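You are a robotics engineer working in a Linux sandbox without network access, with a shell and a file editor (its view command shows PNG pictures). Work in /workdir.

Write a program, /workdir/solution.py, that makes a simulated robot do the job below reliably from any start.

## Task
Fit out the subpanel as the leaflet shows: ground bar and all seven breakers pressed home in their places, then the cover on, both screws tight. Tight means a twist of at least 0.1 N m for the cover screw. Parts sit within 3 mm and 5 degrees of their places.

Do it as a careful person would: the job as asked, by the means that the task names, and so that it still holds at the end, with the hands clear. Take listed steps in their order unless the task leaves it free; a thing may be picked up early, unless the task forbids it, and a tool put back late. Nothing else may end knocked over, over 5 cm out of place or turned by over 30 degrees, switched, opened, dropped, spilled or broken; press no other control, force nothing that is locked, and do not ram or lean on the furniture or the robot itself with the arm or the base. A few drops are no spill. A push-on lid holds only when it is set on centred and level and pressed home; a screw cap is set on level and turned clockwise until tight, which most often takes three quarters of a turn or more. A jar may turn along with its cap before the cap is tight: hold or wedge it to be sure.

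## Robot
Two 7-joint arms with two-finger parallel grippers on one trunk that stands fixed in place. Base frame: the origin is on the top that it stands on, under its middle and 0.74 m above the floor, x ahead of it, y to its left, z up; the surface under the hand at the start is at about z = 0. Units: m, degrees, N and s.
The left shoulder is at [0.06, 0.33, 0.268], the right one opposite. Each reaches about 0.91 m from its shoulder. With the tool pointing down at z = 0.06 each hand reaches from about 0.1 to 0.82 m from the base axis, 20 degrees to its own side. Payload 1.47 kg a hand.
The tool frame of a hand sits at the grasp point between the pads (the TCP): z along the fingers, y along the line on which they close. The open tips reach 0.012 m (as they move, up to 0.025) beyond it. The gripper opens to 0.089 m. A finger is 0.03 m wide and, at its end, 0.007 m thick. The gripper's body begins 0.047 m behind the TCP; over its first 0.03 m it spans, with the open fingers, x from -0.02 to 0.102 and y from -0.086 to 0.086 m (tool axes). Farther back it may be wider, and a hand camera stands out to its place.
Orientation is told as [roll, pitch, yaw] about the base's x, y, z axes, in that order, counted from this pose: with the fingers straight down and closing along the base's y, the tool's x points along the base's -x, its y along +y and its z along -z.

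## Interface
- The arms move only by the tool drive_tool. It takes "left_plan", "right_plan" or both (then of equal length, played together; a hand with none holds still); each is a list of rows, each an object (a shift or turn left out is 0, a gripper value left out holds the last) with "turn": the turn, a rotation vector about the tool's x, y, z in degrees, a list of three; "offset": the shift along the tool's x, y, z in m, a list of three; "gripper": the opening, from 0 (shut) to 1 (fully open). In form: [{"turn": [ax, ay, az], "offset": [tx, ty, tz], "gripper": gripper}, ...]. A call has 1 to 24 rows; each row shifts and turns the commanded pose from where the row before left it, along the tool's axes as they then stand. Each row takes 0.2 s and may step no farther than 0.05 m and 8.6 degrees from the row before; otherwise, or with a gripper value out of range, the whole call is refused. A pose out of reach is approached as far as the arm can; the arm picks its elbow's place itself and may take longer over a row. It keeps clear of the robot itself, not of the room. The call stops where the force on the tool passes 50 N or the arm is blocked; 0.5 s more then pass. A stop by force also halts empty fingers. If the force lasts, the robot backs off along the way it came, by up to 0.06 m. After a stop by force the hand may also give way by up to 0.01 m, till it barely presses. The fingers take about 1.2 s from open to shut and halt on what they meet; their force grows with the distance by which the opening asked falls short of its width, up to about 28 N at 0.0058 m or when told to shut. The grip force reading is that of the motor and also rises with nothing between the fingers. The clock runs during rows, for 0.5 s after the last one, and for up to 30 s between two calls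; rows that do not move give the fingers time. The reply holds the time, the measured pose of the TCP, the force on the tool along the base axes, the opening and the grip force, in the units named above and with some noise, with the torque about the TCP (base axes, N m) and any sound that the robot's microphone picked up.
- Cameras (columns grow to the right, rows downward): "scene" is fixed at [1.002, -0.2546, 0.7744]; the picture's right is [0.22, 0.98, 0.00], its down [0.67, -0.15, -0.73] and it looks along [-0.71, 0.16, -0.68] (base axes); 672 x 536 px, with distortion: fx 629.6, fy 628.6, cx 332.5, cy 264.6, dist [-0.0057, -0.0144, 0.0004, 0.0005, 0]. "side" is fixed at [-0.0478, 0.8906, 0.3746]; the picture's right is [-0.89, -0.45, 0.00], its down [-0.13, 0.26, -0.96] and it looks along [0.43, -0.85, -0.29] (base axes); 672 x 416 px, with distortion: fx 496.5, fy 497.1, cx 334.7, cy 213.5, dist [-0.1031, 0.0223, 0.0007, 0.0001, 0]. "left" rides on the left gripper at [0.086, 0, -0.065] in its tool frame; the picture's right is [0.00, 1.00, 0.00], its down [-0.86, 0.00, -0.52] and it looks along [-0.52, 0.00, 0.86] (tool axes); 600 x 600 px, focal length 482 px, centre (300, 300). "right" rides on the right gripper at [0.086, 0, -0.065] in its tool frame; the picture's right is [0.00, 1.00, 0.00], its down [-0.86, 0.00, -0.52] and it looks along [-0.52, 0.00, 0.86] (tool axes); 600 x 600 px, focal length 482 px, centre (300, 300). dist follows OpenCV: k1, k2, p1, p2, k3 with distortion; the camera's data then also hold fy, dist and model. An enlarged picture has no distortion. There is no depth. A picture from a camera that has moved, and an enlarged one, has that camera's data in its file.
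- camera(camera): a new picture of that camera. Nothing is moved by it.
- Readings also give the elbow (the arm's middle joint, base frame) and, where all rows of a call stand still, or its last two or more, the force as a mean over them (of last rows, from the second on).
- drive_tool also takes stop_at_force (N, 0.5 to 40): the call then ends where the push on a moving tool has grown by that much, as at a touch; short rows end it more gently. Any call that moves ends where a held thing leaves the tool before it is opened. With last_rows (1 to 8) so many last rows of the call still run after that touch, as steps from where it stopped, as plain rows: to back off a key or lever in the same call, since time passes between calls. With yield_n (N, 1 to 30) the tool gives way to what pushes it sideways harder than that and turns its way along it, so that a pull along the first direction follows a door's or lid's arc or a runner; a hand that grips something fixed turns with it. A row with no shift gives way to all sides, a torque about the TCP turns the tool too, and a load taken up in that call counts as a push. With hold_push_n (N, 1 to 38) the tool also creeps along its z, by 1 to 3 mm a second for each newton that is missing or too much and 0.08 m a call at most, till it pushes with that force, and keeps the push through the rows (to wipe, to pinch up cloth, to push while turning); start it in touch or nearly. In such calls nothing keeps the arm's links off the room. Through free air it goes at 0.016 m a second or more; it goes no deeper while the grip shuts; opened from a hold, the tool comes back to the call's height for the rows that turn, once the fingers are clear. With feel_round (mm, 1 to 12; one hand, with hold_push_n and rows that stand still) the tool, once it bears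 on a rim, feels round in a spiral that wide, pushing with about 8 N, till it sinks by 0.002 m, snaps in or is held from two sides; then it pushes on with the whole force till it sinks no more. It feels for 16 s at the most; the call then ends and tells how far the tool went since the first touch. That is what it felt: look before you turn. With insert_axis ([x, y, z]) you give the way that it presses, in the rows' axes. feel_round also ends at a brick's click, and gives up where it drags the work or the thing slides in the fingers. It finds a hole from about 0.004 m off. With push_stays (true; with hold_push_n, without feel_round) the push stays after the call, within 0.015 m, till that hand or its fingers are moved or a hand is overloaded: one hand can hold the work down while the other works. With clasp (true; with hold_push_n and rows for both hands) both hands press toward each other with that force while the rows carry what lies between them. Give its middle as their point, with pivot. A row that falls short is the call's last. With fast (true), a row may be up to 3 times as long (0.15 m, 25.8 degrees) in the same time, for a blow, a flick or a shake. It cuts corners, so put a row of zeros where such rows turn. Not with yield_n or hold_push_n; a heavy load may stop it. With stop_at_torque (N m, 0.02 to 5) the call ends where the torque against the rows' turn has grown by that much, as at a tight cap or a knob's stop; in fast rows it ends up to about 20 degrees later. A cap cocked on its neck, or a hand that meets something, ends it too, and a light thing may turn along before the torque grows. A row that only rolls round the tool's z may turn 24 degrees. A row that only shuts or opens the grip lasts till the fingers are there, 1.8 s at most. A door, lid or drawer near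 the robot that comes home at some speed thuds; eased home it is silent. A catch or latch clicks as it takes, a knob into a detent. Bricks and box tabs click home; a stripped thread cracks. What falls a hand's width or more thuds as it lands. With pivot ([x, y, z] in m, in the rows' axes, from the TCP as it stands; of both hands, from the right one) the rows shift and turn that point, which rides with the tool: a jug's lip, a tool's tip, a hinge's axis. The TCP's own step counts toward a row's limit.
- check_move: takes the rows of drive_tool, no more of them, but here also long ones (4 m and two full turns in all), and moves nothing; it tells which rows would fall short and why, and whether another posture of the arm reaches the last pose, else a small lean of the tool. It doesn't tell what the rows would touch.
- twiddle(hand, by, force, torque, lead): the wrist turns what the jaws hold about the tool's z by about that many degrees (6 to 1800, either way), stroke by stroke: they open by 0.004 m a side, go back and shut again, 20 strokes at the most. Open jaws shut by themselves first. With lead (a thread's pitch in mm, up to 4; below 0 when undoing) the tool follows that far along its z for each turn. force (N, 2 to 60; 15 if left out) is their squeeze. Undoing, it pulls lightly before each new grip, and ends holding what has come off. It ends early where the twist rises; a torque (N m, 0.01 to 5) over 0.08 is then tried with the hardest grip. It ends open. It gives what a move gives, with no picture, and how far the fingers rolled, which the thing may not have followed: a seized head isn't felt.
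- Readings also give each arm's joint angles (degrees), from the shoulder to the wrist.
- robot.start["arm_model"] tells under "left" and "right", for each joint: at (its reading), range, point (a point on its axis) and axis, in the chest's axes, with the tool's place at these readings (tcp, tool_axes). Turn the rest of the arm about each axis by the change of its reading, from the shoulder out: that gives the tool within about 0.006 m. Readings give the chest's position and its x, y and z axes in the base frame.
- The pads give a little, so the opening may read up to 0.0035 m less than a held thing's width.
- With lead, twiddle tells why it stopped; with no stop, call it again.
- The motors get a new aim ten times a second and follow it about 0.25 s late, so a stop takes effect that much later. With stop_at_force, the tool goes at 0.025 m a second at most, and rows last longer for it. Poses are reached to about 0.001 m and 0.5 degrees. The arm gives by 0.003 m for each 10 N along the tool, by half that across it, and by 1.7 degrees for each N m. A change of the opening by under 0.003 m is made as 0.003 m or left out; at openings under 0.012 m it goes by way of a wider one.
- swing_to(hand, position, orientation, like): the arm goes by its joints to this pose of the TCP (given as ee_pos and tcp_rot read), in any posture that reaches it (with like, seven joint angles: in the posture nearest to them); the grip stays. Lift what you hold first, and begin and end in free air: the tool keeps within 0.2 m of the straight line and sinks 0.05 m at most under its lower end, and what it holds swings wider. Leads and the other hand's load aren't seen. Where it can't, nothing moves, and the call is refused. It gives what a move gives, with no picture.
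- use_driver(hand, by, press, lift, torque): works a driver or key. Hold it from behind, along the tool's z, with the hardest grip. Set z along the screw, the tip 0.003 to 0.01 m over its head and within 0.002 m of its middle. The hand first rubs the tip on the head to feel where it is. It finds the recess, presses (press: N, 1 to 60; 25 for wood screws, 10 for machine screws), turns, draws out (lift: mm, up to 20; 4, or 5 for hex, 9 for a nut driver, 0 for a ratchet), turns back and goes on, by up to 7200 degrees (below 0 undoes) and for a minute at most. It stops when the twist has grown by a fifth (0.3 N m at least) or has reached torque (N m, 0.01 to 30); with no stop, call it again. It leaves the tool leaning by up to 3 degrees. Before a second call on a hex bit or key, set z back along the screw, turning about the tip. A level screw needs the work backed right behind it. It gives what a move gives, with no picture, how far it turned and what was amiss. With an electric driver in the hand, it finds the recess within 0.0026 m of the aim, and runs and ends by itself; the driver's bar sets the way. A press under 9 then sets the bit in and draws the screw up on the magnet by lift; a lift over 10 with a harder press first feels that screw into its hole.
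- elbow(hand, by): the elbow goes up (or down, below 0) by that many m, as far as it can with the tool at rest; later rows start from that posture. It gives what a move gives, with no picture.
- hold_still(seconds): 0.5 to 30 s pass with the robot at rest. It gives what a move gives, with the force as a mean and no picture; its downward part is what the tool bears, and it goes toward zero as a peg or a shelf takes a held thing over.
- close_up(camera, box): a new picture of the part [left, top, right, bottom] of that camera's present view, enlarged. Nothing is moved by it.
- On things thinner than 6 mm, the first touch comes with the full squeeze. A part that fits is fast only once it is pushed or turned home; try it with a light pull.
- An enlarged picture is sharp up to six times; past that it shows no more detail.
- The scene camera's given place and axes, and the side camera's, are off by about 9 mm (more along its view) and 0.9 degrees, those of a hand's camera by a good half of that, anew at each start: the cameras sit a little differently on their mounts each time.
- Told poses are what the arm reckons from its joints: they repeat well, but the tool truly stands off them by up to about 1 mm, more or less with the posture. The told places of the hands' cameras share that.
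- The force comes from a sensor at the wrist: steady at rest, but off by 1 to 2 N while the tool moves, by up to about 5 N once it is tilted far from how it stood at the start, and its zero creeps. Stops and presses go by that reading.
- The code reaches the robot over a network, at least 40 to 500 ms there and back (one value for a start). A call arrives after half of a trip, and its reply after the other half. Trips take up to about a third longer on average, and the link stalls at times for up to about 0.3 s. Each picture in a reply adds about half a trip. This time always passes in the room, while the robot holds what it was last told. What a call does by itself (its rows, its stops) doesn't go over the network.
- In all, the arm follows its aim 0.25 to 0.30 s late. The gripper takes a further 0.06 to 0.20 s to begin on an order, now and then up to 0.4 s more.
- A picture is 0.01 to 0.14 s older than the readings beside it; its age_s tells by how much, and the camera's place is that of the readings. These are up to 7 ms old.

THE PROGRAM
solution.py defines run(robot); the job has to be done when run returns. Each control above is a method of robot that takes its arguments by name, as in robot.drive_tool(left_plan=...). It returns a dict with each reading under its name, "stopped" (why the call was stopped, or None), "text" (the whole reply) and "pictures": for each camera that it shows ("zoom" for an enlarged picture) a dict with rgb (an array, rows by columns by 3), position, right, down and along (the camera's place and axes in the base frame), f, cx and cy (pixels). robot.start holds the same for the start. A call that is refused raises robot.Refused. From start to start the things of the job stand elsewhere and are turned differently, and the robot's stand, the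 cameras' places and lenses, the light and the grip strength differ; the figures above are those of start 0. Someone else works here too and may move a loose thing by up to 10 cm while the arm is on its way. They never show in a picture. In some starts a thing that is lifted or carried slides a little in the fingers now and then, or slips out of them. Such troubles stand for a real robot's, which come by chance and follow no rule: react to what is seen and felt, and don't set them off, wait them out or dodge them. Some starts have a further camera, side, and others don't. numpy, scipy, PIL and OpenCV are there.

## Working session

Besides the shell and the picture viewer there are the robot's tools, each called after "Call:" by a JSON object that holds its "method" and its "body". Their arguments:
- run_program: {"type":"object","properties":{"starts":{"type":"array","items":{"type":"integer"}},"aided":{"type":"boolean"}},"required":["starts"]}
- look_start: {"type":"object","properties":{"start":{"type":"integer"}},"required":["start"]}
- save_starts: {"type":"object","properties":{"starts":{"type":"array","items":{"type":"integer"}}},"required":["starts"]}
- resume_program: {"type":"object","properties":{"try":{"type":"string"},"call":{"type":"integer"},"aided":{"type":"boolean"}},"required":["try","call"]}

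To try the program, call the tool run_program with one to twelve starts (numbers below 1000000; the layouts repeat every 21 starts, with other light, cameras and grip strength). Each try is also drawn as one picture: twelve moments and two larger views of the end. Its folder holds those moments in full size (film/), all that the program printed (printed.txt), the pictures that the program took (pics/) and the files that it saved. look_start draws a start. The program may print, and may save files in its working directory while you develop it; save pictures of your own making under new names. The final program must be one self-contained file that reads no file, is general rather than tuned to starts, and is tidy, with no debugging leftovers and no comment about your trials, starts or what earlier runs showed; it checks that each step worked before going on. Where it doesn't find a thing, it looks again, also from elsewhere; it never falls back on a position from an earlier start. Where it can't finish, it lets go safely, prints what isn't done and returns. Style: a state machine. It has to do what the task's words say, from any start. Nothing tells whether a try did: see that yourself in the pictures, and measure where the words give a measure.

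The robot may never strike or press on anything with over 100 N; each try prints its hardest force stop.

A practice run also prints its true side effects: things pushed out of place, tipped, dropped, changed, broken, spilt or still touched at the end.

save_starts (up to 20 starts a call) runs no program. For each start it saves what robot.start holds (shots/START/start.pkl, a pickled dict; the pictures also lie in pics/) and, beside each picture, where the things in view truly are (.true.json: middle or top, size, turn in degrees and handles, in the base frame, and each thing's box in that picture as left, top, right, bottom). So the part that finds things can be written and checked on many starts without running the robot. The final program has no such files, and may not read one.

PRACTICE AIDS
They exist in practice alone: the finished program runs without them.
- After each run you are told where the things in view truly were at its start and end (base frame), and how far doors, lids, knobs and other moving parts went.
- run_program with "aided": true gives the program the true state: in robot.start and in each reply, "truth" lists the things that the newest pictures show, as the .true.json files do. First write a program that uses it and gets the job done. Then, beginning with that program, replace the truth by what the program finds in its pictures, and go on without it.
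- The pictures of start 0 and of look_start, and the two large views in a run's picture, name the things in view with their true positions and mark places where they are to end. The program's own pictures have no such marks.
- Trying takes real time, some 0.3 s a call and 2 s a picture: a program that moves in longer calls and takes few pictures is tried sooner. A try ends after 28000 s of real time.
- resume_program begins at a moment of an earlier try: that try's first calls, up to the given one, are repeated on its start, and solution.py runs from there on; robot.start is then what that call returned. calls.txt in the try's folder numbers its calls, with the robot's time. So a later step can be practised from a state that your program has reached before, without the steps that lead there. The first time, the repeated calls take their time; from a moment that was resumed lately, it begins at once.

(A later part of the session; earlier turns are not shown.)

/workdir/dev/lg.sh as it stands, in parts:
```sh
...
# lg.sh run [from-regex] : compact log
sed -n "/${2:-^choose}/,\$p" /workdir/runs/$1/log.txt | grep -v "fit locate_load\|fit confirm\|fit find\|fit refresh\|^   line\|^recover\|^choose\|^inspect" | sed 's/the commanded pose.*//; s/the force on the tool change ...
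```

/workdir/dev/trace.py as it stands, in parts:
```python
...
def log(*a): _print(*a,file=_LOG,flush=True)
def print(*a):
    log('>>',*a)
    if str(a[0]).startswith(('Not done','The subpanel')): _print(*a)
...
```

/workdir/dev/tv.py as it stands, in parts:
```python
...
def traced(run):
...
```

View /workdir/v/a.png

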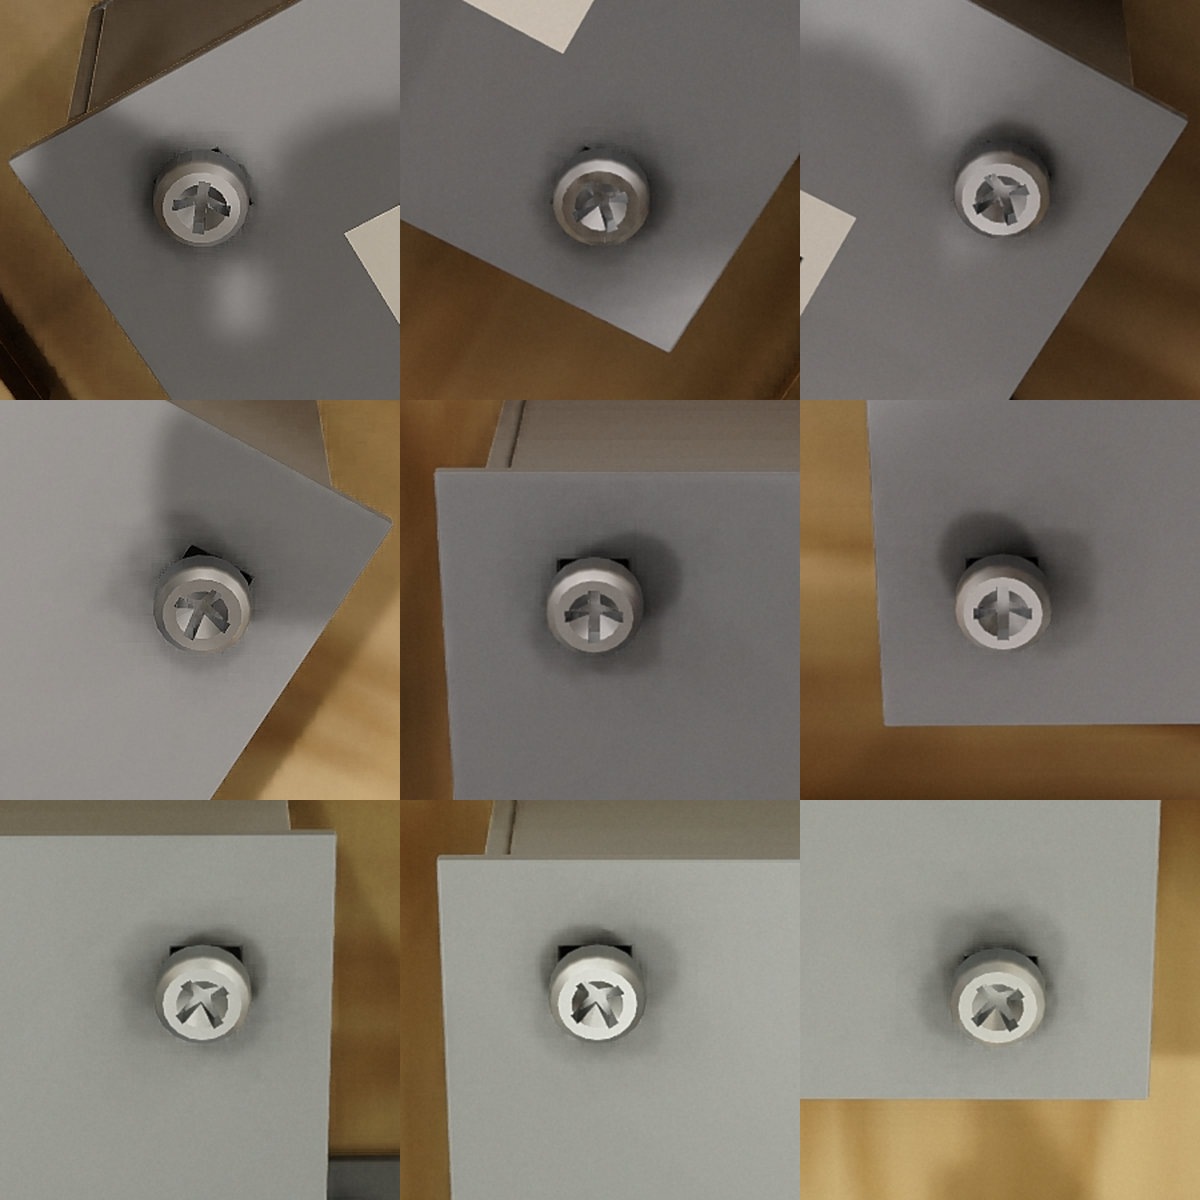

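```bash
cd /workdir; grep -n "50 N\|overload\|passed\|force on the tool" runs/029_start25/log.txt | grep -v "as much as was asked" | cut -c1-300; n=$(grep -n "stopped" runs/029_start25/log.txt | grep -v "as much as was asked\|twiddle" | head -1 | cut -d: -f1); sed -n "$((n-22)),$((n+12))p" runs/029_start25/log.txt | cut -c1-260
```

```text
604:   [559] drive_tool left {} ['stopped in row 1 (left hand): the force on the tool passed its limit at 91 N (the readings are from after the stop); the commanded pose is now the measured one'] F [-0.2, -0.1, 0.8] z 0.0905 o 0.0224
   line left left [-0.   0.6  0.3] a0.4
   line left left [ 0.4 -0.1  0.5] a0.4
   feel left left [ 0.4 -0.1  0.5] a0.4 F[-0.2 -0.1  0.8]
seat_screw call 546 t 928 cpu 93
   locate_load left by left d[-0.1 -0.  -0.1] a0.0 trust 0.0
   fit panel_in panel+ pic547 share 0.67 d[-0.3 -0.9 -0.4] a0.1
   line left left [-0.9  0.7  0.2] a0.5
   line left left [ 0.9 -0.  -0.8] a0.5
   [550] drive_tool left {'stop_at_force': 3.0} ["stopped in row 8 (left hand): the force on the tool changed by as much as was asked; the commanded pose now lies on the row's line, as far along as the tool got"] F [-0.3, 0.0, 1.4] z 0.101 o 0.0104
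   line left left [ 0.1 -0.7 -8.6] a0.3
   feel left left [ 0.1 -0.7 -8.6] a0.3 F[-0.3  0.   1.4]
   line left left [-0.1 -0.3  0. ] a0.0
   line left left [0.4 0.3 0.3] a0.4
   line left left [0.  0.3 0.1] a0.5
   [554] drive_tool left {'stop_at_force': 3.0} ["stopped in row 6 (left hand): the force on the tool changed by as much as was asked; the commanded pose now lies on the row's line, as far along as the tool got"] F [-0.2, 0.0, 0.9] z 0.0974 o 0.0104
   line left left [ 0.1 -0.4 -7.4] a0.3
   feel left left [ 0.1 -0.4 -7.4] a0.3 F[-0.2  0.   0.9]
   line left left [-0.3  0.8 -0. ] a0.4
   line left left [-0.3 -0.5  0.1] a0.3
   line left left [ 0.7 -0.  -0.2] a0.6
   line left left [ 0.8 -0.1 -0.1] a0.4
   feel left left [ 0.8 -0.1 -0.1] a0.4 F[-0.3  0.5  0.9]
   [559] drive_tool left {} ['stopped in row 1 (left hand): the force on the tool passed its limit at 91 N (the readings are from after the stop); the commanded pose is now the measured one'] F [-0.2, -0.1, 0.8] z 0.0905 o 0.0224
   line left left [0.4 0.7 0. ] a0.3
check_screw call 560 t 944 cpu 94
   fit panel_in panel+ pic563 share 0.89 d[-0.1 -0.9 -0.6] a0.1
   fit panel_in panel+ pic565 share 0.89 d[-0.7 -0.6 -0.8] a0.1
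   fit panel_in panel+ pic567 share 0.80 d[ 0.4 -0.2  0.2] a0.1
   height_of_screw 0.0045000000000000005
tick_off call 567 t 955 cpu 95
>> The screw is in the near corner.
choose call 567 t 955 cpu 95
examine call 567 t 955 cpu 96
   polish screw pics[569, 571, 573] ok [0.59, 0.63, 3.0] at [474.5 602.3   4.8] tilt 82
pick call 574 t 965 cpu 100
```

```bash
cd /workdir; sed -n '/^choose/,$p' runs/029_start31/log.txt | grep -v "fit locate_load\|fit confirm\|fit refresh" | head -75 | sed 's/the commanded pose.*//; s/the force on the tool changed by as much as was asked/force/; s/drive_tool//' | cut -c1-190
```

```text
choose call 58 t 104 cpu 36
inspect call 58 t 104 cpu 36
pick call 60 t 130 cpu 37
   fit pick bar pic63 share 1.00 d[ 0.5 -0.2  0. ] a0.0
   line right left [ 1.3 -0.8 -0. ] a0.1
   line right left [-0.8 -0.1  0.6] a0.3
   line right left [0.3 0.5 0.2] a0.1
   feel right left [0.3 0.5 0.2] a0.1 F[ 0.1 -0.3  0. ]
   close_on right bar 16.1/16.0 at [308.5 287.   26.7] lean 0 G [20.8 38.   8. ] r[ 90.   0. -90.] F[ 0.2 -0.3  0.5]
   line right left [ 0.5 -0.1  0.4] a0.1
regrip call 68 t 143 cpu 37
   locate_load right by right d[0. 0. 0.] a0.0 trust 1.0
   REFUSED 71 swing_to {'hand': 'right', 'position': [0.457, -0.216, 0.197], 'orientation': [54.567, -9.459, -24.643], 'like': [32.382, -22.547, -30.986, 155.197, 74.54, 34.68, 138.876]} swi
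   [72] check_move right {} ['every row is in reach'] F None z 0 o None
   locate_load right by right d[-0.  0.  0.] a0.0 trust 1.0
   locate_load right by left d[-0.  0.  0.] a0.0 trust 1.0
   line left left [0.9 1.1 0.2] a0.3
   line left left [ 0.6 -1.1  0.7] a0.4
   line left left [-0.3  0.8 -0.7] a0.3
   feel left left [-0.3  0.8 -0.7] a0.3 F[-0.3 -0.2  0.3]
   close_on left bar 12.1/12.0 at [ 435.1 -169.8  199.2] lean 37 G [ 0.   0.  33.5] r[180.   0.  90.] F[-0.4 -0.1  0. ]
   line right left [-0.5  0.  -0.3] a0.0
regrip call 88 t 195 cpu 38
   locate_load left by left d[-0.1 -0.2  0.2] a0.4 trust 1.0
carry call 89 t 195 cpu 38
   locate_load left by left d[-0.2  0.3  0.4] a0.3 trust 1.0
   fit panel_in panel pic91 share 0.76 d[-0.   0.3 -0.2] a0.2
   line left left [ 0.1 -0.  -0.1] a0.2
   line left left [0.2 0.9 0.1] a0.5
   line left left [0.1 0.5 0.2] a0.6
   feel left left [0.1 0.5 0.2] a0.6 F[-0.2  0.   0.2]
seat_bar call 94 t 204 cpu 39
   locate_load left by left d[-0.1 -0.2 -0.2] a0.5 trust 1.0
   fit panel_in panel pic95 share 1.00 d[0.2 0.6 0.1] a0.2
   line left left [-0.2 -0.4 -0.2] a0.4
   line left left [-0.2 -0.3  0.2] a0.5
   line left left [-0.6  0.2 -0.9] a0.5
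   line left left [-0.2 -0.1  0.1] a0.3
   feel left left [-0.2 -0.1  0.1] a0.3 F[1.4 1.1 2.4]
   locate_load left by left d[ 0.4  0.2 -0.9] a0.4 trust 1.0
   fit panel_in panel pic100 share 1.00 d[-0.1 -0.  -0.1] a0.3
   line left left [-0.2 -0.4 -0.5] a0.3
check call 102 t 212 cpu 39
   fit panel_in panel pic106 share 0.91 d[-0.3  0.5 -0.2] a0.3
   fit check bar pic106 share 0.64 d[-0.5 -0.3  1.2] a0.3
press_home call 106 t 217 cpu 39
   line left left [-0.1 -0.2 -0.6] a0.4
   line left left [ 0.2 -0.5  1.8] a0.3
   line left left [-0.3  0.7 -0.8] a0.3
   feel left left [-0.3  0.7 -0.8] a0.3 F[-0.5 -0.2 -0.1]
   line left left [0.1 0.2 0.6] a0.3
   line left left [-0.1 -0.  -0.2] a0.4
   feel left left [-0.1 -0.  -0.2] a0.4 F[ 0.3 -0.7  0.1]
   press 0 z54.6 F[-0.9  0.8  3.6]
   line left left [ 0.8 -0.3  0.4] a0.3
check call 118 t 244 cpu 39
   fit panel_in panel pic122 share 0.93 d[-0.5  0.6 -0.3] a0.3
   fit check bar pic122 share 0.71 d[1.1 0.6 2.7] a0.4
press_home call 122 t 249 cpu 39
   line left left [0.  0.1 0.3] a0.1
   line left left [-0.3 -0.1 -0.6] a0.1
   line left left [-0.2 -0.1  0.4] a0.1
   feel left left [-0.2 -0.1  0.4] a0.1 F[ 0.  -0.2 -0.1]
   line left left [-0.2 -0.3  0.3] a0.4
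   feel left left [-0.2 -0.3  0.3] a0.4 F[ 0.4 -0.4  0.1]
   press 0 z54.9 F[ 0.1 -0.3  1.9]
   line left left [-0.9 -0.5  0.8] a0.1
check call 133 t 273 cpu 39
   fit panel_in panel pic137 share 0.91 d[-0.4  0.9 -0.3] a0.3
   fit check bar pic137 share 0.68 d[1.1 0.5 2.7] a0.3
>> Setback: the ground bar does not seem to sit on its holder.
recover call 137 t 278 cpu 39
choose call 137 t 278 cpu 39
examine call 137 t 278 cpu 40
   fit polish bar pic140 share 0.48 d[1.7 0.3 1.3] a4.7
```

```bash
cd /workdir/dev; python mv.py 029_start31:95:raw 029_start31:100:raw 029_start31:106:raw 029_start31:140:raw 029_start31:142:raw 029_start31:144:raw; cd ..; sed -n '/^examine call 137/,$p' runs/029_start31/log.txt | head -24 | cut -c1-170; cat dev/mv.py
```

```text
examine call 137 t 278 cpu 40
   fit polish bar pic140 share 0.48 d[1.7 0.3 1.3] a4.7
   polish bar pics[140, 142, 145] NONE [-0.01, 0.28, 3.0] at [266.4  35.5  48.3] tilt 15
>> Setback: the ground bar is not where it was seen.
recover call 145 t 292 cpu 46
choose call 145 t 292 cpu 46
search call 145 t 292 cpu 46
   fit polish bar pic147 share 0.60 d[-1.1 -2.7 -0.1] a1.2
   polish bar pics[147, 151, 153] NONE [0.29, 0.45, 1.08] at [464.4 127.2  69.2] tilt 81
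   fit polish bar pic155 share 0.49 d[1.1 3.3 2.5] a7.5
   polish bar pics[155, 159, 161] NONE [0.08, 0.47, 2.27] at [513.8 -93.   16.2] tilt 51
   fit polish bar pic163 share 0.40 d[-0.1  2.8  1.2] a5.5
   polish bar pics[163, 166, 168] NONE [0.23, 0.42, 1.16] at [496.2 105.2  41.6] tilt 83
   fit polish bar pic173 share 0.49 d[ 0.2 -0.2 -0. ] a2.4
   polish bar pics[173, 178, 180] NONE [0.08, 0.39, 1.11] at [ -78.6 -177.9   57. ] tilt 105
   fit polish bar pic184 share 0.42 d[-0.9 -0.7  0.1] a1.5
   polish bar pics[184, 187, 191] NONE [-0.03, 0.34, 1.99] at [ 53.  246.7  61.7] tilt 103
   fit polish bar pic193 share 0.48 d[ 0.1 -0.4 -0.6] a3.9
   polish bar pics[193, 196, 199] NONE [0.13, 0.42, 3.0] at [430.4 -22.6  54.7] tilt 31
   fit polish bar pic201 share 0.67 d[ 0.1  0.3 -1.2] a1.2
   polish bar pics[201, 204, 207] NONE [0.06, 0.48, 1.38] at [725.1 244.7  74.7] tilt 100
   fit polish bar pic209 share 0.17 d[-0.3  2.8  2.7] a2.5
   polish bar pics[209, 211, 213] NONE [0.21, 0.16, 3.0] at [ 394.4 -376.3    8.5] tilt 29
   fit polish bar pic215 share 0.57 d[-0.4 -0.5  0. ] a1.1
"""mv.py run:call[:k] ... pictures with the k-th (default best) fit"""
from tv import *
ims=[]; labs=[]
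for a in sys.argv[1:]:
    run,c,*k=a.split(':'); run=glob.glob(f'/workdir/runs/{run}*' if '_' not in run else f'/workdir/runs/{run}')[0].split('/')[-1]
    get,S,F=traced(run); s,fs=get(int(c)); fs=[f for f in fs if f[1] in SHAPES and f[1]!='panel']
    sel=[] if k==['raw'] or not fs else [fs[int(k[0]) if k else -1]]
    im=overlay(s,[(SHAPES[f[1]],f[3]) for f in sel],900/s.size[0],0.6); ims.append(im); labs.append(a)
n=len(ims); cols=min(n,3) if n<=6 else 4; sheet(ims,cols=cols,size={1:900,2:750,3:560,4:420}[cols],items=labs)Traceback (most recent call last):
  File "/workdir/dev/mv.py", line 6, in <module>
    get,S,F=traced(run); s,fs=get(int(c)); fs=[f for f in fs if f[1] in SHAPES and f[1]!='panel']
                              ~~~^^^^^^^^
  File "/workdir/dev/tv.py", line 7, in get
    p=next(s for s in S if s['call']==c); h=FakeHand(p['hand']); h.mount=p['mount']
StopIteration
```

View /workdir/v/a.png

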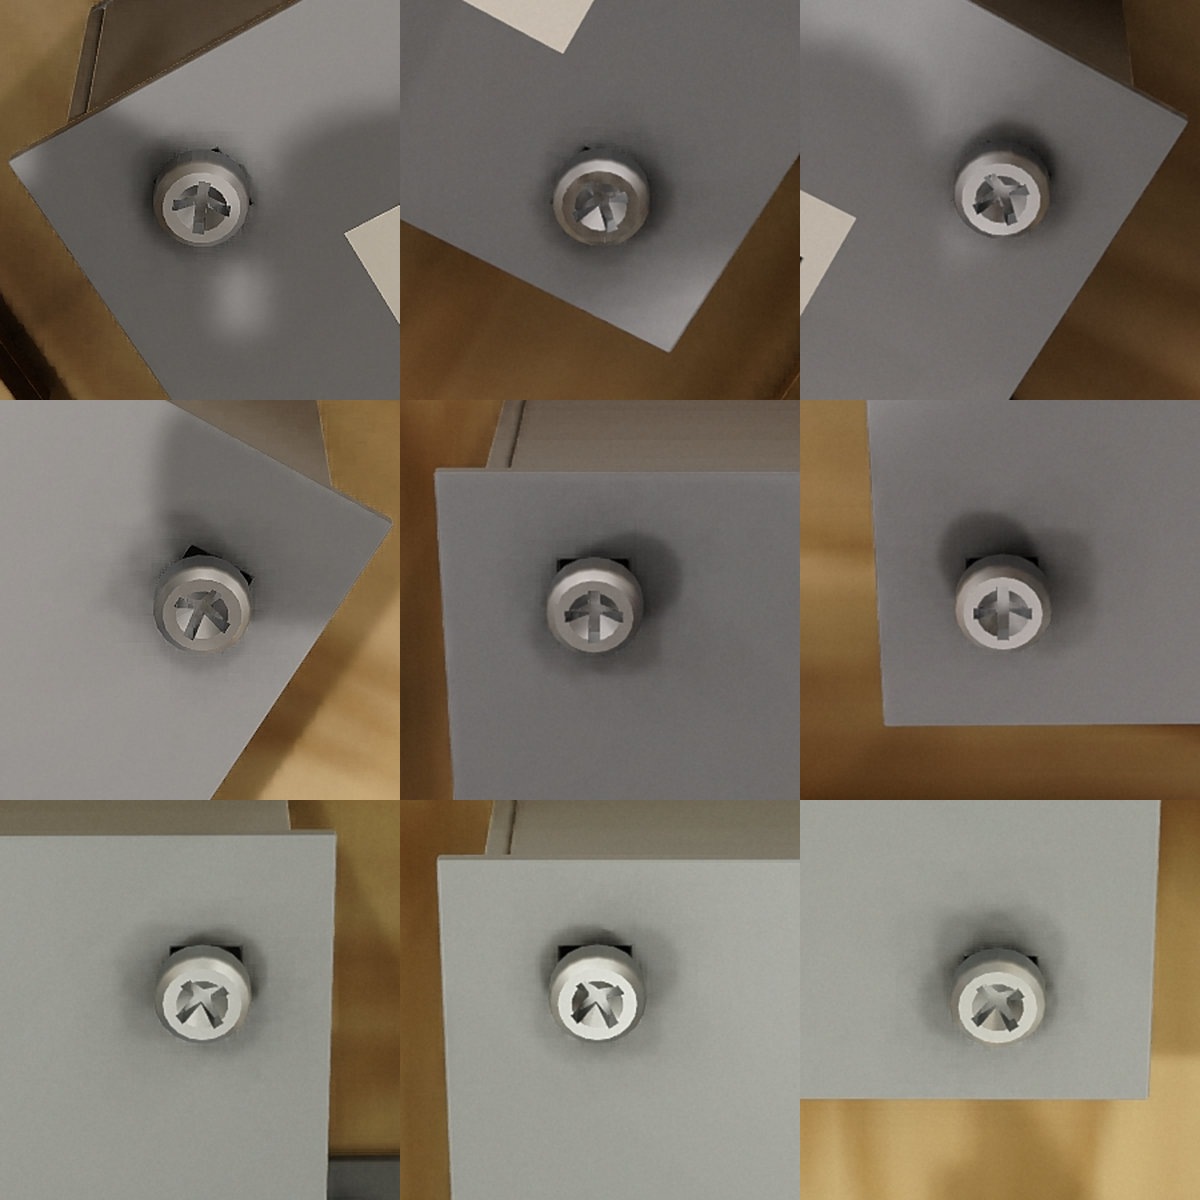

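```bash
cd /workdir/dev; python mv.py 029_start31:95:raw 029_start31:100:raw 029_start31:106:raw 029_start31:140:raw 029_start31:142:raw 029_start31:145:raw && echo ok
```

```text
ok
```

View /workdir/v/a.png

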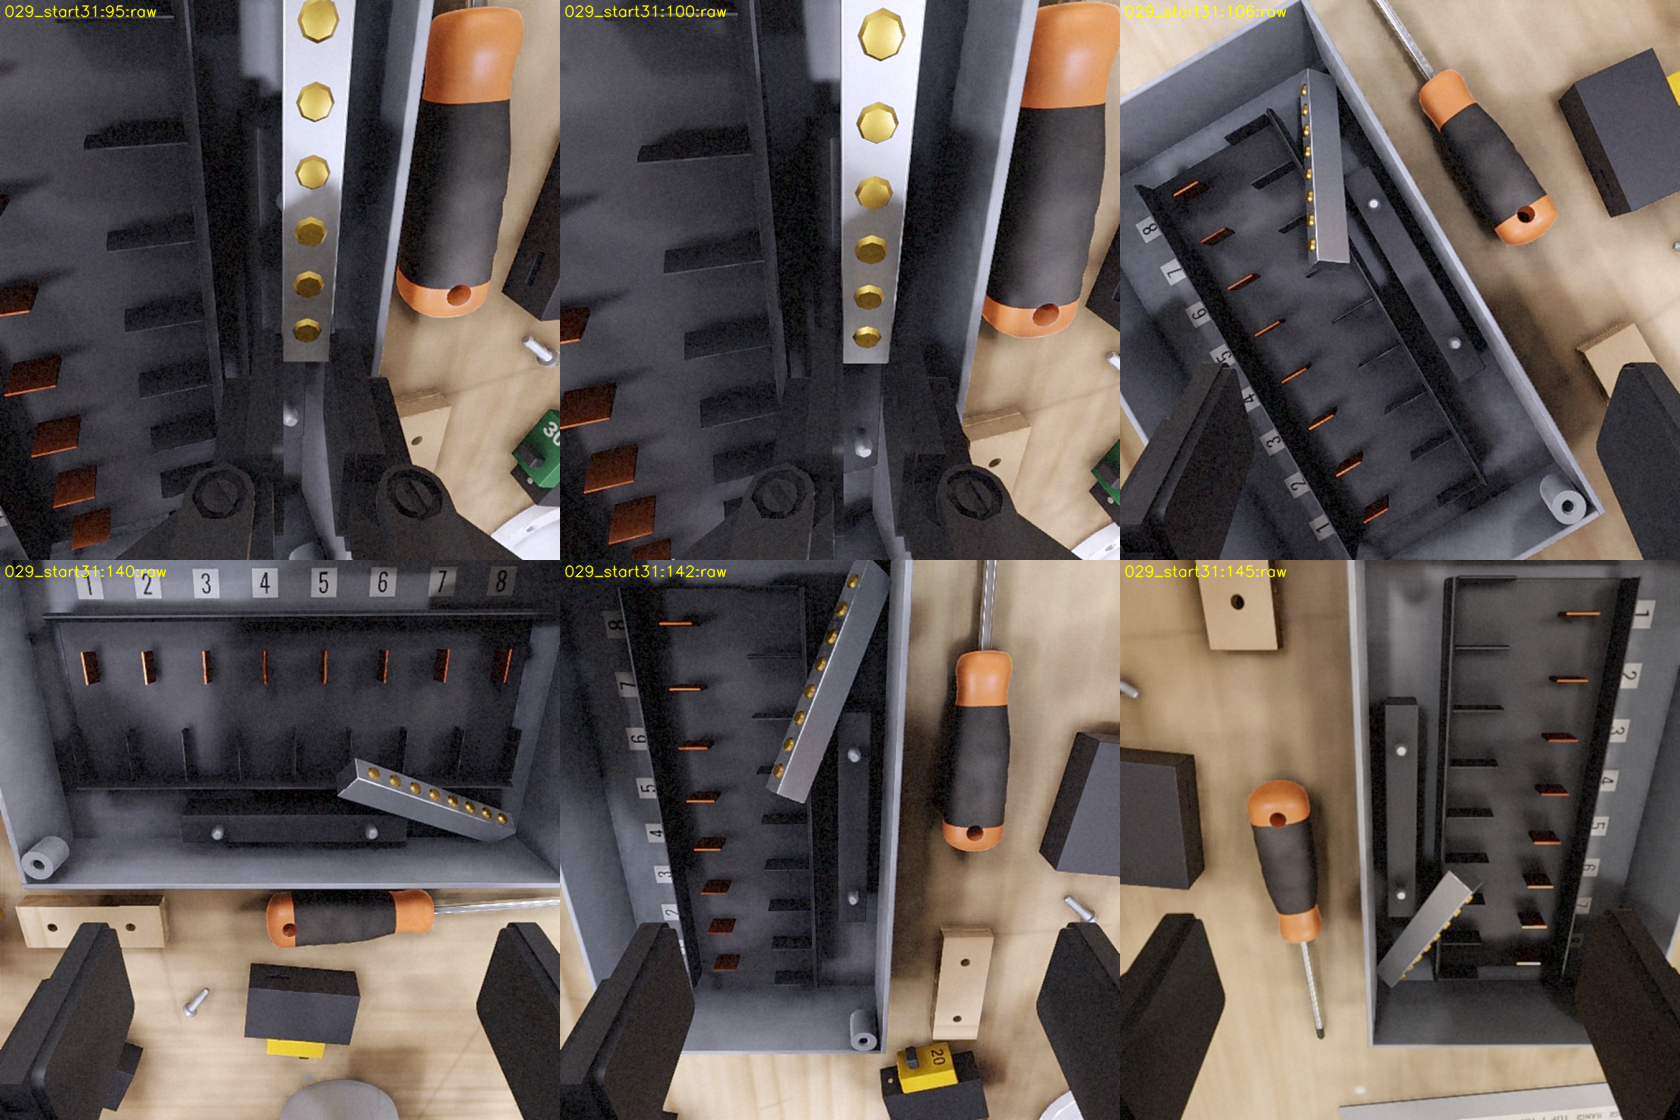

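```bash
cd /workdir/dev; sed -n '/^pick call 60/,/^carry/p' ../runs/029_start31/log.txt | grep "fit\|locate\|\[7" | cut -c1-150; python - <<'E'
from tv import *
get,S,F=traced('029_start31'); print([(s['call'],s['hand']) for s in S if 58<s['call']<96])
E
```

```text
   fit pick bar pic63 share 1.00 d[ 0.5 -0.2  0. ] a0.0
   fit locate_load bar pic69 share 0.18 d[ 0.5 -0.1  0.1] a0.1
   fit locate_load bar pic69 share 0.22 d[1.  2.3 1.3] a3.1
   fit locate_load bar pic69 share 0.26 d[1.1 1.3 4.2] a5.2
   fit locate_load bar pic69 share 0.24 d[0.8 1.7 1.2] a2.1
   fit locate_load bar pic69 share 0.20 d[ 0.4 -0.1 -0.3] a1.6
   fit locate_load bar pic69 share 0.19 d[ 0.5 -0.1 -5.3] a3.5
   fit locate_load bar pic69 share 0.21 d[0.6 0.3 3.9] a2.5
   fit locate_load bar pic69 share 0.23 d[ 0.9  1.7 -4. ] a1.2
   fit locate_load bar pic69 share 0.00 d[0.3 0.1 1. ] a0.6
   locate_load right by right d[0. 0. 0.] a0.0 trust 1.0
   [72] check_move right {} ['every row is in reach'] F None z 0 o None
   fit locate_load bar pic81 share 0.20 d[0.1 0.4 0.3] a0.4
   fit locate_load bar pic81 share 0.23 d[0.1 0.4 0.6] a0.4
   fit locate_load bar pic81 share 0.24 d[-1.7 -2.4  2.9] a1.1
   fit locate_load bar pic81 share 0.26 d[-0.7 -1.1  1.5] a1.4
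   fit locate_load bar pic81 share 0.28 d[-0.   0.2  0.8] a1.8
   fit locate_load bar pic81 share 0.26 d[ 2.1  3.6 -2.2] a4.0
   fit locate_load bar pic81 share 0.23 d[-1.1  0.7  0.1] a1.9
   fit locate_load bar pic81 share 0.22 d[ 1.   2.3 -1.4] a2.5
   fit locate_load bar pic81 share 0.30 d[-1.9 -1.8  2.6] a1.4
   locate_load right by right d[-0.  0.  0.] a0.0 trust 1.0
   fit locate_load bar pic82 share 0.29 d[-0.7  0.1  0.2] a1.2
   fit locate_load bar pic82 share 0.29 d[-1.1  0.3 -0. ] a1.3
   fit locate_load bar pic82 share 0.20 d[-2.7 -1.2  1.4] a4.2
   fit locate_load bar pic82 share 0.31 d[-0.8  0.1  0.3] a1.1
   fit locate_load bar pic82 share 0.33 d[-0.7 -0.1  0.4] a1.2
   fit locate_load bar pic82 share 0.33 d[-0.8  0.8 -0.4] a1.6
   fit locate_load bar pic82 share 0.34 d[ 1.   0.8 -0.9] a1.3
   fit locate_load bar pic82 share 0.27 d[-1.4 -0.5  0.6] a0.7
   fit locate_load bar pic82 share 0.34 d[-1.9 -1.8  1.6] a0.9
   locate_load right by left d[-0.  0.  0.] a0.0 trust 1.0
   fit locate_load bar pic89 share 0.46 d[-0.1  0.  -0.3] a0.4
   fit locate_load bar pic89 share 0.44 d[-0.5  0.4 -0.6] a1.6
   fit locate_load bar pic89 share 0.44 d[-0.6  2.   1.5] a0.5
   fit locate_load bar pic89 share 0.31 d[-1.  -0.2 -1.2] a2.0
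   fit locate_load bar pic89 share 0.25 d[-3.1  0.7 -1.8] a1.3
   fit locate_load bar pic89 share 0.25 d[-1.7  0.1 -1.9] a6.1
   fit locate_load bar pic89 share 0.31 d[4.2 1.1 4.5] a2.2
   fit locate_load bar pic89 share 0.30 d[-0.5 -0.  -0.8] a2.3
   fit locate_load bar pic89 share 0.29 d[2.6 0.9 3.3] a1.6
   locate_load left by left d[-0.1 -0.2  0.2] a0.4 trust 1.0
[(60, 'right'), (63, 'right'), (69, 'right'), (81, 'right'), (82, 'left'), (89, 'left'), (91, 'left'), (95, 'left')]
```

```bash
cd /workdir/dev; python mv.py 029_start31:63 029_start31:69:0 029_start31:81:0 029_start31:82:0 029_start31:89:0 029_start31:91:0 && echo ok; cat tv.py; cat src/40_shot.py
```

```text
ok
"""tv.py run call [call..] : traced pictures with their fits"""
from lib import *
def traced(run):
    d=f'/workdir/runs/{run}'; S,F,tr=pickle.load(open(d+'/trace.pkl','rb')); out={}
    files=sorted(glob.glob(d+'/pics/*.png'),key=lambda f:int(os.path.basename(f).split('_')[0]))[-len(S):]
    def get(c):
        p=next(s for s in S if s['call']==c); h=FakeHand(p['hand']); h.mount=p['mount']
        f=files[[s['call'] for s in S].index(c)]; R=(p['tool']@CAMERA_MOUNT)[:3,:3]
        s=Shot(dict(p,rgb=cv2.imread(f)[:,:,::-1].copy(),right=R[:,0],down=R[:,1],along=R[:,2]),h,p['tool'][:3,3],p['opening']); s.robot.axes,s.robot.centre,s.robot.half=p['robot']; s.opening=p['opening']
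        return s,[f for f in F if f[0]==c]
    return get,S,F
if __name__=='__main__':
    get,S,F=traced(sys.argv[1]); ims=[]; cs=[int(a) for a in sys.argv[2:] if a.isdigit()]; full='full' in sys.argv
    for c in cs:
        s,fs=get(c); fs={f[1]:f for f in fs[::-1]}.values()
        sc=1200/s.size[0]; im=overlay(s,[] if 'raw' in sys.argv else [(SHAPES.get(k,SHAPES['panel']),T2) for _,k,T,T2,w in fs],sc,0.7)
        main=[f for f in fs if f[1]!='panel+' and f[1]!='panel']
        if main and not full:
            u=s.project(apply(main[0][3],corners_of(SHAPES[main[0][1]].bounds)))*sc; m=(u.min(0)+u.max(0))/2; r=int(min(max(np.ptp(u,axis=0).max()*.62,150),600)); m=np.clip(m,r,1200-r).astype(int); im=im[m[1]-r:m[1]+r,m[0]-r:m[0]+r]
        ims.append(im)
    n=len(cs); cols=min(n,3) if n<=6 else 4; sheet(ims,cols=cols,size={1:900,2:750,3:600,4:450}[cols],items=cs)
# ------------------------------------------------------------------------------------------------
# Pictures, and the fitting of known shapes to their edges
# ------------------------------------------------------------------------------------------------

def blurred(image, sigma):
    return cv2.GaussianBlur(image, (0, 0), sigma)


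class Shot:
    """One picture of a hand camera, with the pose of the hand that took it."""

    def __init__(self, picture, hand, tcp, opening, arms=()):
        told = Rotation.from_matrix(np.array([picture["right"], picture["down"], picture["along"]]).T)
        self.hand = hand
        self.tool = pose(told.as_matrix() @ CAMERA_MOUNT[:3, :3].T, tcp)
        self.rgb = np.asarray(picture["rgb"])
        self.focal = float(picture["f"])
        self.centre = np.array([picture["cx"], picture["cy"]], float)
        self.size = np.array(self.rgb.shape[1::-1])
        margin = np.array([[-1.5 * MM], [1.5 * MM]])
        self.robot = Solids([(self.tool, finger_boxes(opening)[:6] + margin), *arms])

    def soft(self):
        return blurred(np.sqrt(self.rgb.astype(np.float32) + 4), 0.8)

    def level(self):
        return np.log(blurred(self.rgb.astype(np.float32), 1.0) + 10)

    @property
    def bright(self):
        return self.level[..., 1].copy()

    def cool(self):
        """Blue over red: high on grey things and low on wood, in light and in shade alike."""
        return self.level[..., 2] - self.level[..., 0]

    def inky(self):
        """High on dark plastic. Shade makes wood darker but also warmer, which cancels here."""
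        return 2 * self.cool - self.bright

    @property
    def camera(self):
        return self.tool @ self.hand.mount

    def project(self, points):
        camera = self.camera
        local = (np.asarray(points) - camera[:3, 3]) @ camera[:3, :3]
        return local[..., :2] / np.maximum(local[..., 2:], 1e-3) * self.focal + self.centre

    def rays(self, pixels):
        flat = (np.asarray(pixels, float) - self.centre) / self.focal
        return np.concatenate([flat, np.ones_like(flat[..., :1])], -1) @ self.camera[:3, :3].T

    def on_level(self, pixels, height):
        """Where the rays through these pixels meet the level plane at this height."""
        eye, rays = self.camera[:3, 3], self.rays(pixels)
        return eye + rays * ((height - eye[2]) / np.minimum(rays[..., 2:], -0.02))

    def at(self, image, points):
        """The values of one of this picture's images at points in space."""
        return sample(image, self.project(points)[None])[0]

    def inside(self, pixels, border=0.0):
        return ((pixels > border) & (pixels < self.size - border)).all(-1)

    def sees(self, points, blockers=None, border=4.0):
        eye = self.camera[:3, 3]
        seen = self.inside(self.project(points), border) & ~self.robot.hide(points, eye)
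        return seen if blockers is None else seen & ~blockers.hide(points, eye)


def sample(image, pixels):
    """Bilinear samples of an image at an array of pixel positions (rows by columns by 2)."""
    grid = (pixels - 0.5).astype(np.float32)
    return cv2.remap(image, grid[..., 0], grid[..., 1], cv2.INTER_LINEAR, borderMode=cv2.BORDER_REPLICATE)


class Edges:
    """The picture edges found near the visible marks of a shape at pose T.

    For each mark: `point` in the base frame, `miss` in pixels, and `slope`, by which the miss
    shrinks when the point moves.
    """

    def __init__(self, shot, shape, T, radius, blockers):
        marks = shape.marks_from(apply(inverse(T), shot.camera[:3, 3]))
        points = apply(T, marks[:, :3])
        seen = shot.sees(points, blockers, radius + 2)
        points, marks = points[seen], marks[seen]
        self.visible = len(points)
        self.point, self.slope, self.miss = np.zeros((0, 3)), np.zeros((0, 3)), np.zeros(0)
        if not self.visible:
            return
        pixel = shot.project(points)
        moves = np.stack([(shot.project(points + 1e-5 * axis) - pixel) / 1e-5 for axis in np.eye(3)], -1)
        along = np.einsum("nij,nj->ni", moves, marks[:, 3:6] @ T[:3, :3].T)
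        along /= np.maximum(np.linalg.norm(along, axis=1, keepdims=True), 1e-9)
        across = along[:, ::-1] * (-1, 1)
        slope = np.einsum("ni,nij->nj", across, moves)
        sign = np.sign(np.einsum("ni,ni->n", slope, marks[:, 6:9] @ T[:3, :3].T))

        steps = np.arange(-radius - 1.0, radius + 1.01, 0.5)
        line = pixel[:, None] + steps[None, :, None] * across[:, None]
        profile = sum(sample(shot.soft, line + side * along[:, None]) for side in (-2, -1, 0, 1, 2)) / 5
        change = profile[:, 2:] - profile[:, :-2]
        strength = np.linalg.norm(change, axis=2) * (sign[:, None] * change.sum(2) >= 0)
        left, middle, right = strength[:, :-2], strength[:, 1:-1], strength[:, 2:]
        steps = steps[2:-2]
        peaks = np.where((middle >= left) & (middle > right) & (middle > 0.22), np.sqrt(middle), 0)
        best = (peaks * np.exp(-0.4 * (steps / radius) ** 2)).argmax(1)
        rows = np.arange(len(best))
        found = peaks[rows, best] > 0
        a, b, c = left[rows, best], middle[rows, best], right[rows, best]
        miss = steps[best] + 0.25 * (a - c) / np.minimum(a - 2 * b + c, -1e-6)
        self.point, self.slope, self.miss = points[found], slope[found], miss[found]

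    def rows(self, frame):
        """How each miss shrinks under a small step (shift, turn) of the shape in this frame."""
        slope = self.slope @ frame[:3, :3]
        return np.hstack([slope, np.cross(apply(inverse(frame), self.point), slope)])


def robust_step(rows, miss, so_far, sigma, scale):
    """The step that best explains the misses, given a prior of `sigma` on the whole step."""
    step, weight = np.zeros(len(sigma)), np.ones(len(miss))
    for width in (3.0, 2.0, 1.4, 1.0, 1.0):
        weight = 1 / (1 + ((miss - rows @ step) / (width * scale)) ** 2) ** 2
        weight /= max(scale, 1.0) ** 2
        normal = rows.T @ (rows * weight[:, None]) + np.diag(1 / sigma ** 2)
        step = np.linalg.solve(normal, rows.T @ (weight * miss) - so_far / sigma ** 2)
    return step


def spread(x, y, z, roll, pitch, yaw):
    """A prior on a step, from mm and degrees."""
    return np.r_[np.array([x, y, z]) * MM, np.radians([roll, pitch, yaw])]


LYING = spread(20, 20, 0.05, 0.02, 0.02, 20)


NEAR, WIDE = (6, 4, 2.5, 2), (13, 9, 6, 4, 2.5, 2)


def fit(shape, T, shots, sigma=LYING, frame=None, radii=WIDE[1:], others=()):
    """Refine a pose by the edges. Gives the pose and the share of visible marks that lie on an edge.

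    The edges are sought within each of `radii` in turn: in pixels, or in quarter mm where that is more.
    """
    frame = shift(*apply(T, shape.middle)) if frame is None else frame
    unit = max([1.0] + [shot.focal * 0.25 * MM / distance(shot.camera, frame) for shot in shots])
    so_far, share = np.zeros(6), 0.0
    for radius in radii:
        blockers = Solids([(T, shape.boxes), *others])
        edges = [Edges(shot, shape, T, radius * unit, blockers) for shot in shots]
        miss = np.concatenate([e.miss for e in edges]) / unit
        if len(miss) < 8:
            return T, 0.0
        rows = np.vstack([e.rows(frame) for e in edges]) / unit
        step = robust_step(rows, miss, so_far, sigma, max(radius / 3, 0.7))
        so_far += step
        T = frame @ nudge(step) @ inverse(frame) @ T
        share = np.sum(np.abs(miss - rows @ step) < 1.2) / sum(e.visible for e in edges)
    return T, float(share)


def best_fit(shape, poses, shots, others):
    """The fit, from one of these resting poses, that edges and colours bear out best."""
    radii = (16, 13, *WIDE) if shape.radius > 0.1 else WIDE[1:]
    fits = [fit(shape, T, shots, radii=radii, others=others) for T in poses]
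    return max(fits, key=lambda found: found[1] + 0.3 * sum(shape.evidence(shot, found[0], others) for shot in shots))


def panel_as_seen(T, shot, others):
    """The panel's pose and share in the picture of a camera whose place may still be off."""
    best = T, 0.0
    for depth in (0, -13, 13):
        for x, y in itertools.product((0, -5, 5, -10, 10), repeat=2):
            start = shift(*((x, y, 0) + depth * shot.camera[:3, 2]) * MM) @ T
            found = fit(SHAPES["panel"], start, [shot], spread(8, 8, 8, 1, 1, 2), radii=(8, 5, 3, 2), others=others)
            best = max(best, found, key=lambda result: result[1])
        if best[1] > 0.85:
            break
    return best


def calibrate(hand, panel, shots, others=()):
    """Find how the hand's camera truly sits, and where the panel stands, from several views of it."""
    shape = SHAPES["panel"]
    sigma = np.r_[spread(20, 20, 0.3, 0.05, 0.05, 10), spread(6, 6, 6, 1, 1, 1),
                  np.tile(spread(0.1, 0.1, 0.1, 0.01, 0.01, 0.01), len(shots))]
    so_far, share = np.zeros(len(sigma)), 0.0
    # Each view is first fitted freely, so that its edges are matched whatever the mount's error.
    seen = [inverse(shot.camera) @ panel_as_seen(panel, shot, others)[0] for shot in shots]
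    for _ in range(3):
        blocks, misses, visible = [], [], 0
        for k, shot in enumerate(shots):
            T = shot.camera @ seen[k]
            edges = Edges(shot, shape, T, 2, Solids([(T, shape.boxes), *others]))
            own = 12 + 6 * k
            expected = shot.camera @ inverse(nudge(so_far[own:own + 6])) @ inverse(shot.camera) @ panel
            moved = apply(expected @ inverse(T), edges.point) - edges.point
            block = np.zeros((len(edges.miss), len(sigma)))
            block[:, :6] = edges.rows(panel)
            block[:, 6:12] = block[:, own:own + 6] = -edges.rows(shot.camera)
            blocks.append(block)
            misses.append(edges.miss - np.einsum("ni,ni->n", edges.slope, moved))
            visible += edges.visible
        rows, miss = np.vstack(blocks), np.concatenate(misses)
        step = robust_step(rows, miss, so_far, sigma, max(np.median(np.abs(miss)), 0.7))
        so_far += step
        panel, hand.mount = panel @ nudge(step[:6]), hand.mount @ nudge(step[6:12])
        share = np.sum(np.abs(miss - rows @ step) < 1.2) / max(visible, 1)
    return panel, float(share)
```

View /workdir/v/a.png

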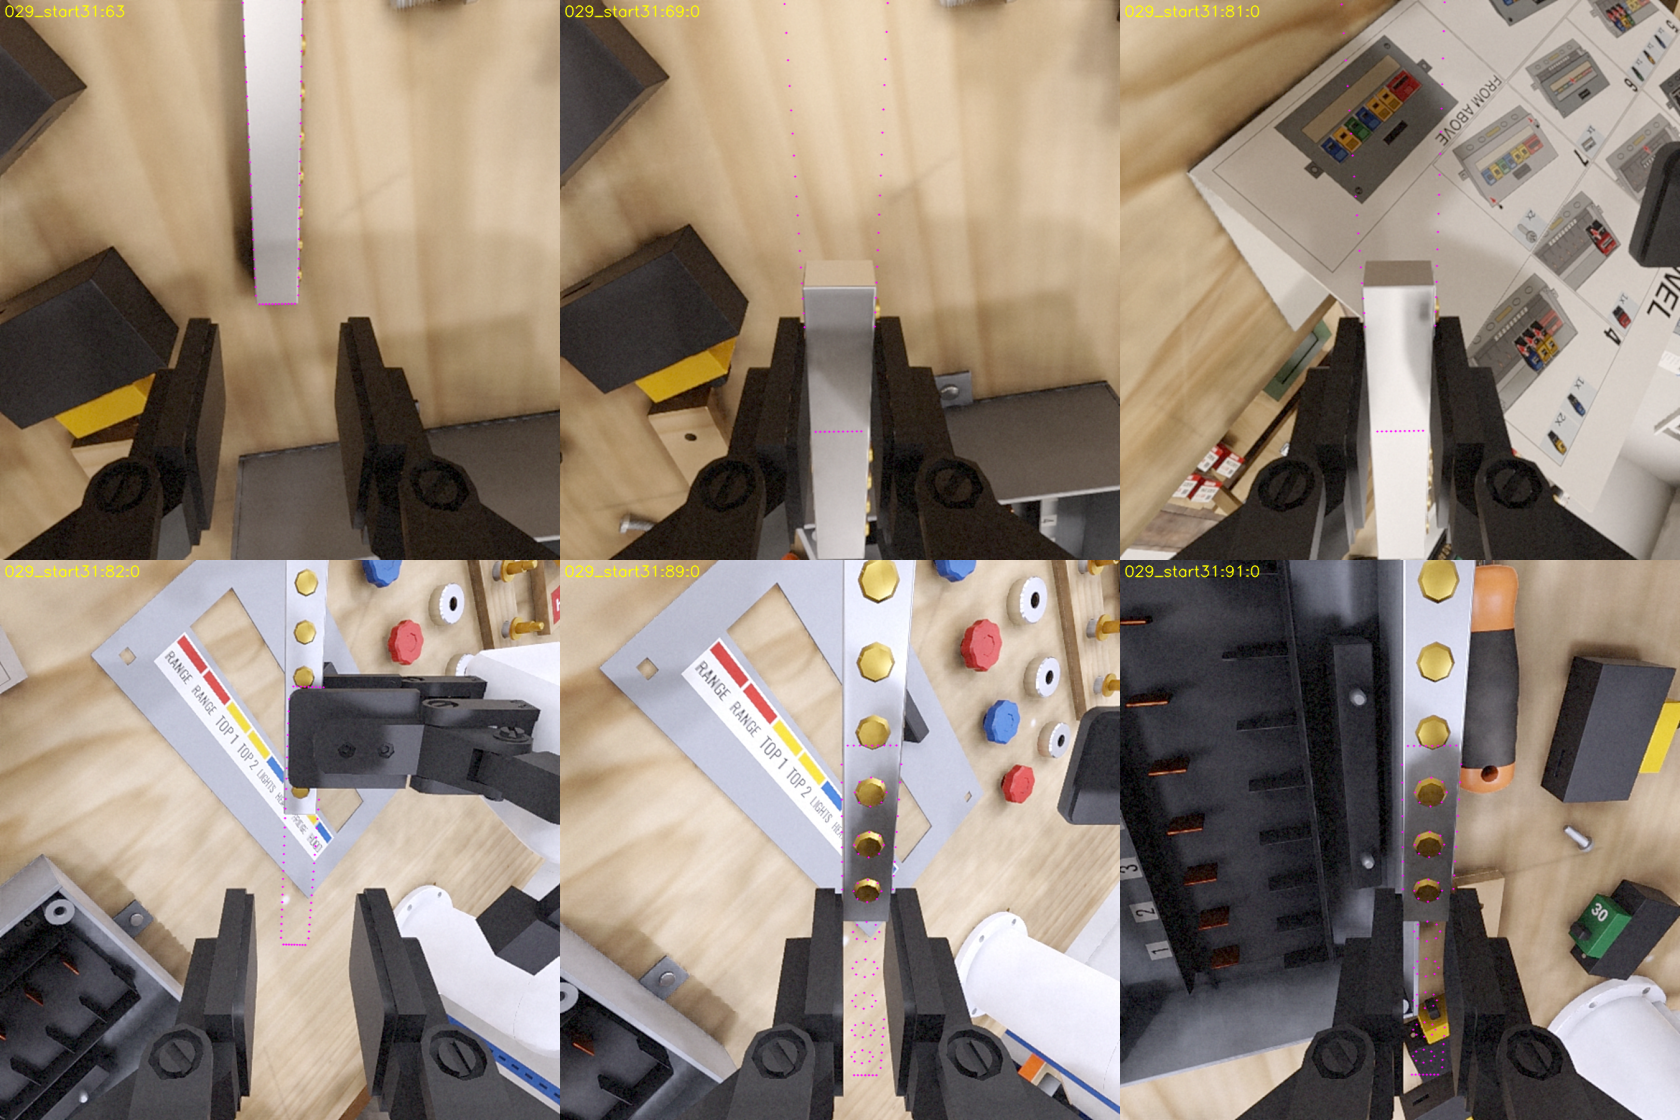

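```bash
cd /workdir; python - <<'E'
import glob,re,collections
import numpy as np
D=collections.defaultdict(list); C=collections.defaultdict(list)
for f in sorted(glob.glob('runs/02[4-9]_*/log.txt')):
    sh=[]; state=''
    for l in open(f):
        if not l.startswith((' ','>')): state=l.split()[0]
        m=re.match(r'\s+fit locate_load (\w+) pic(\d+) share ([\d.]+)',l)
        if m: sh.append(float(m[3])); kind=m[1]; pic=m[2]
        m=re.match(r'\s+locate_load (\w+) by (\w+)',l)
        if m and sh:
            k='breaker' if kind in('red','yellow','blue','green') else kind
            D[k,m[1]==m[2],state in('regrip',)].append((max(sh),f.split('/')[1]+':'+pic)); sh=[]
        m=re.match(r'\s+fit check (\w+) pic(\d+) share ([\d.]+)',l)
        if m: C['bar' if m[1]=='bar' else 'breaker'].append((float(m[3]),f.split('/')[1]+':'+m[2]))
for k,v in sorted(D.items())+sorted(C.items()):
    v.sort(); print(k,len(v),'median',v[len(v)//2][0],v[:9])
E
```

```text
Traceback (most recent call last):
  File "<stdin>", line 7, in <module>
IndexError: list index out of range
```

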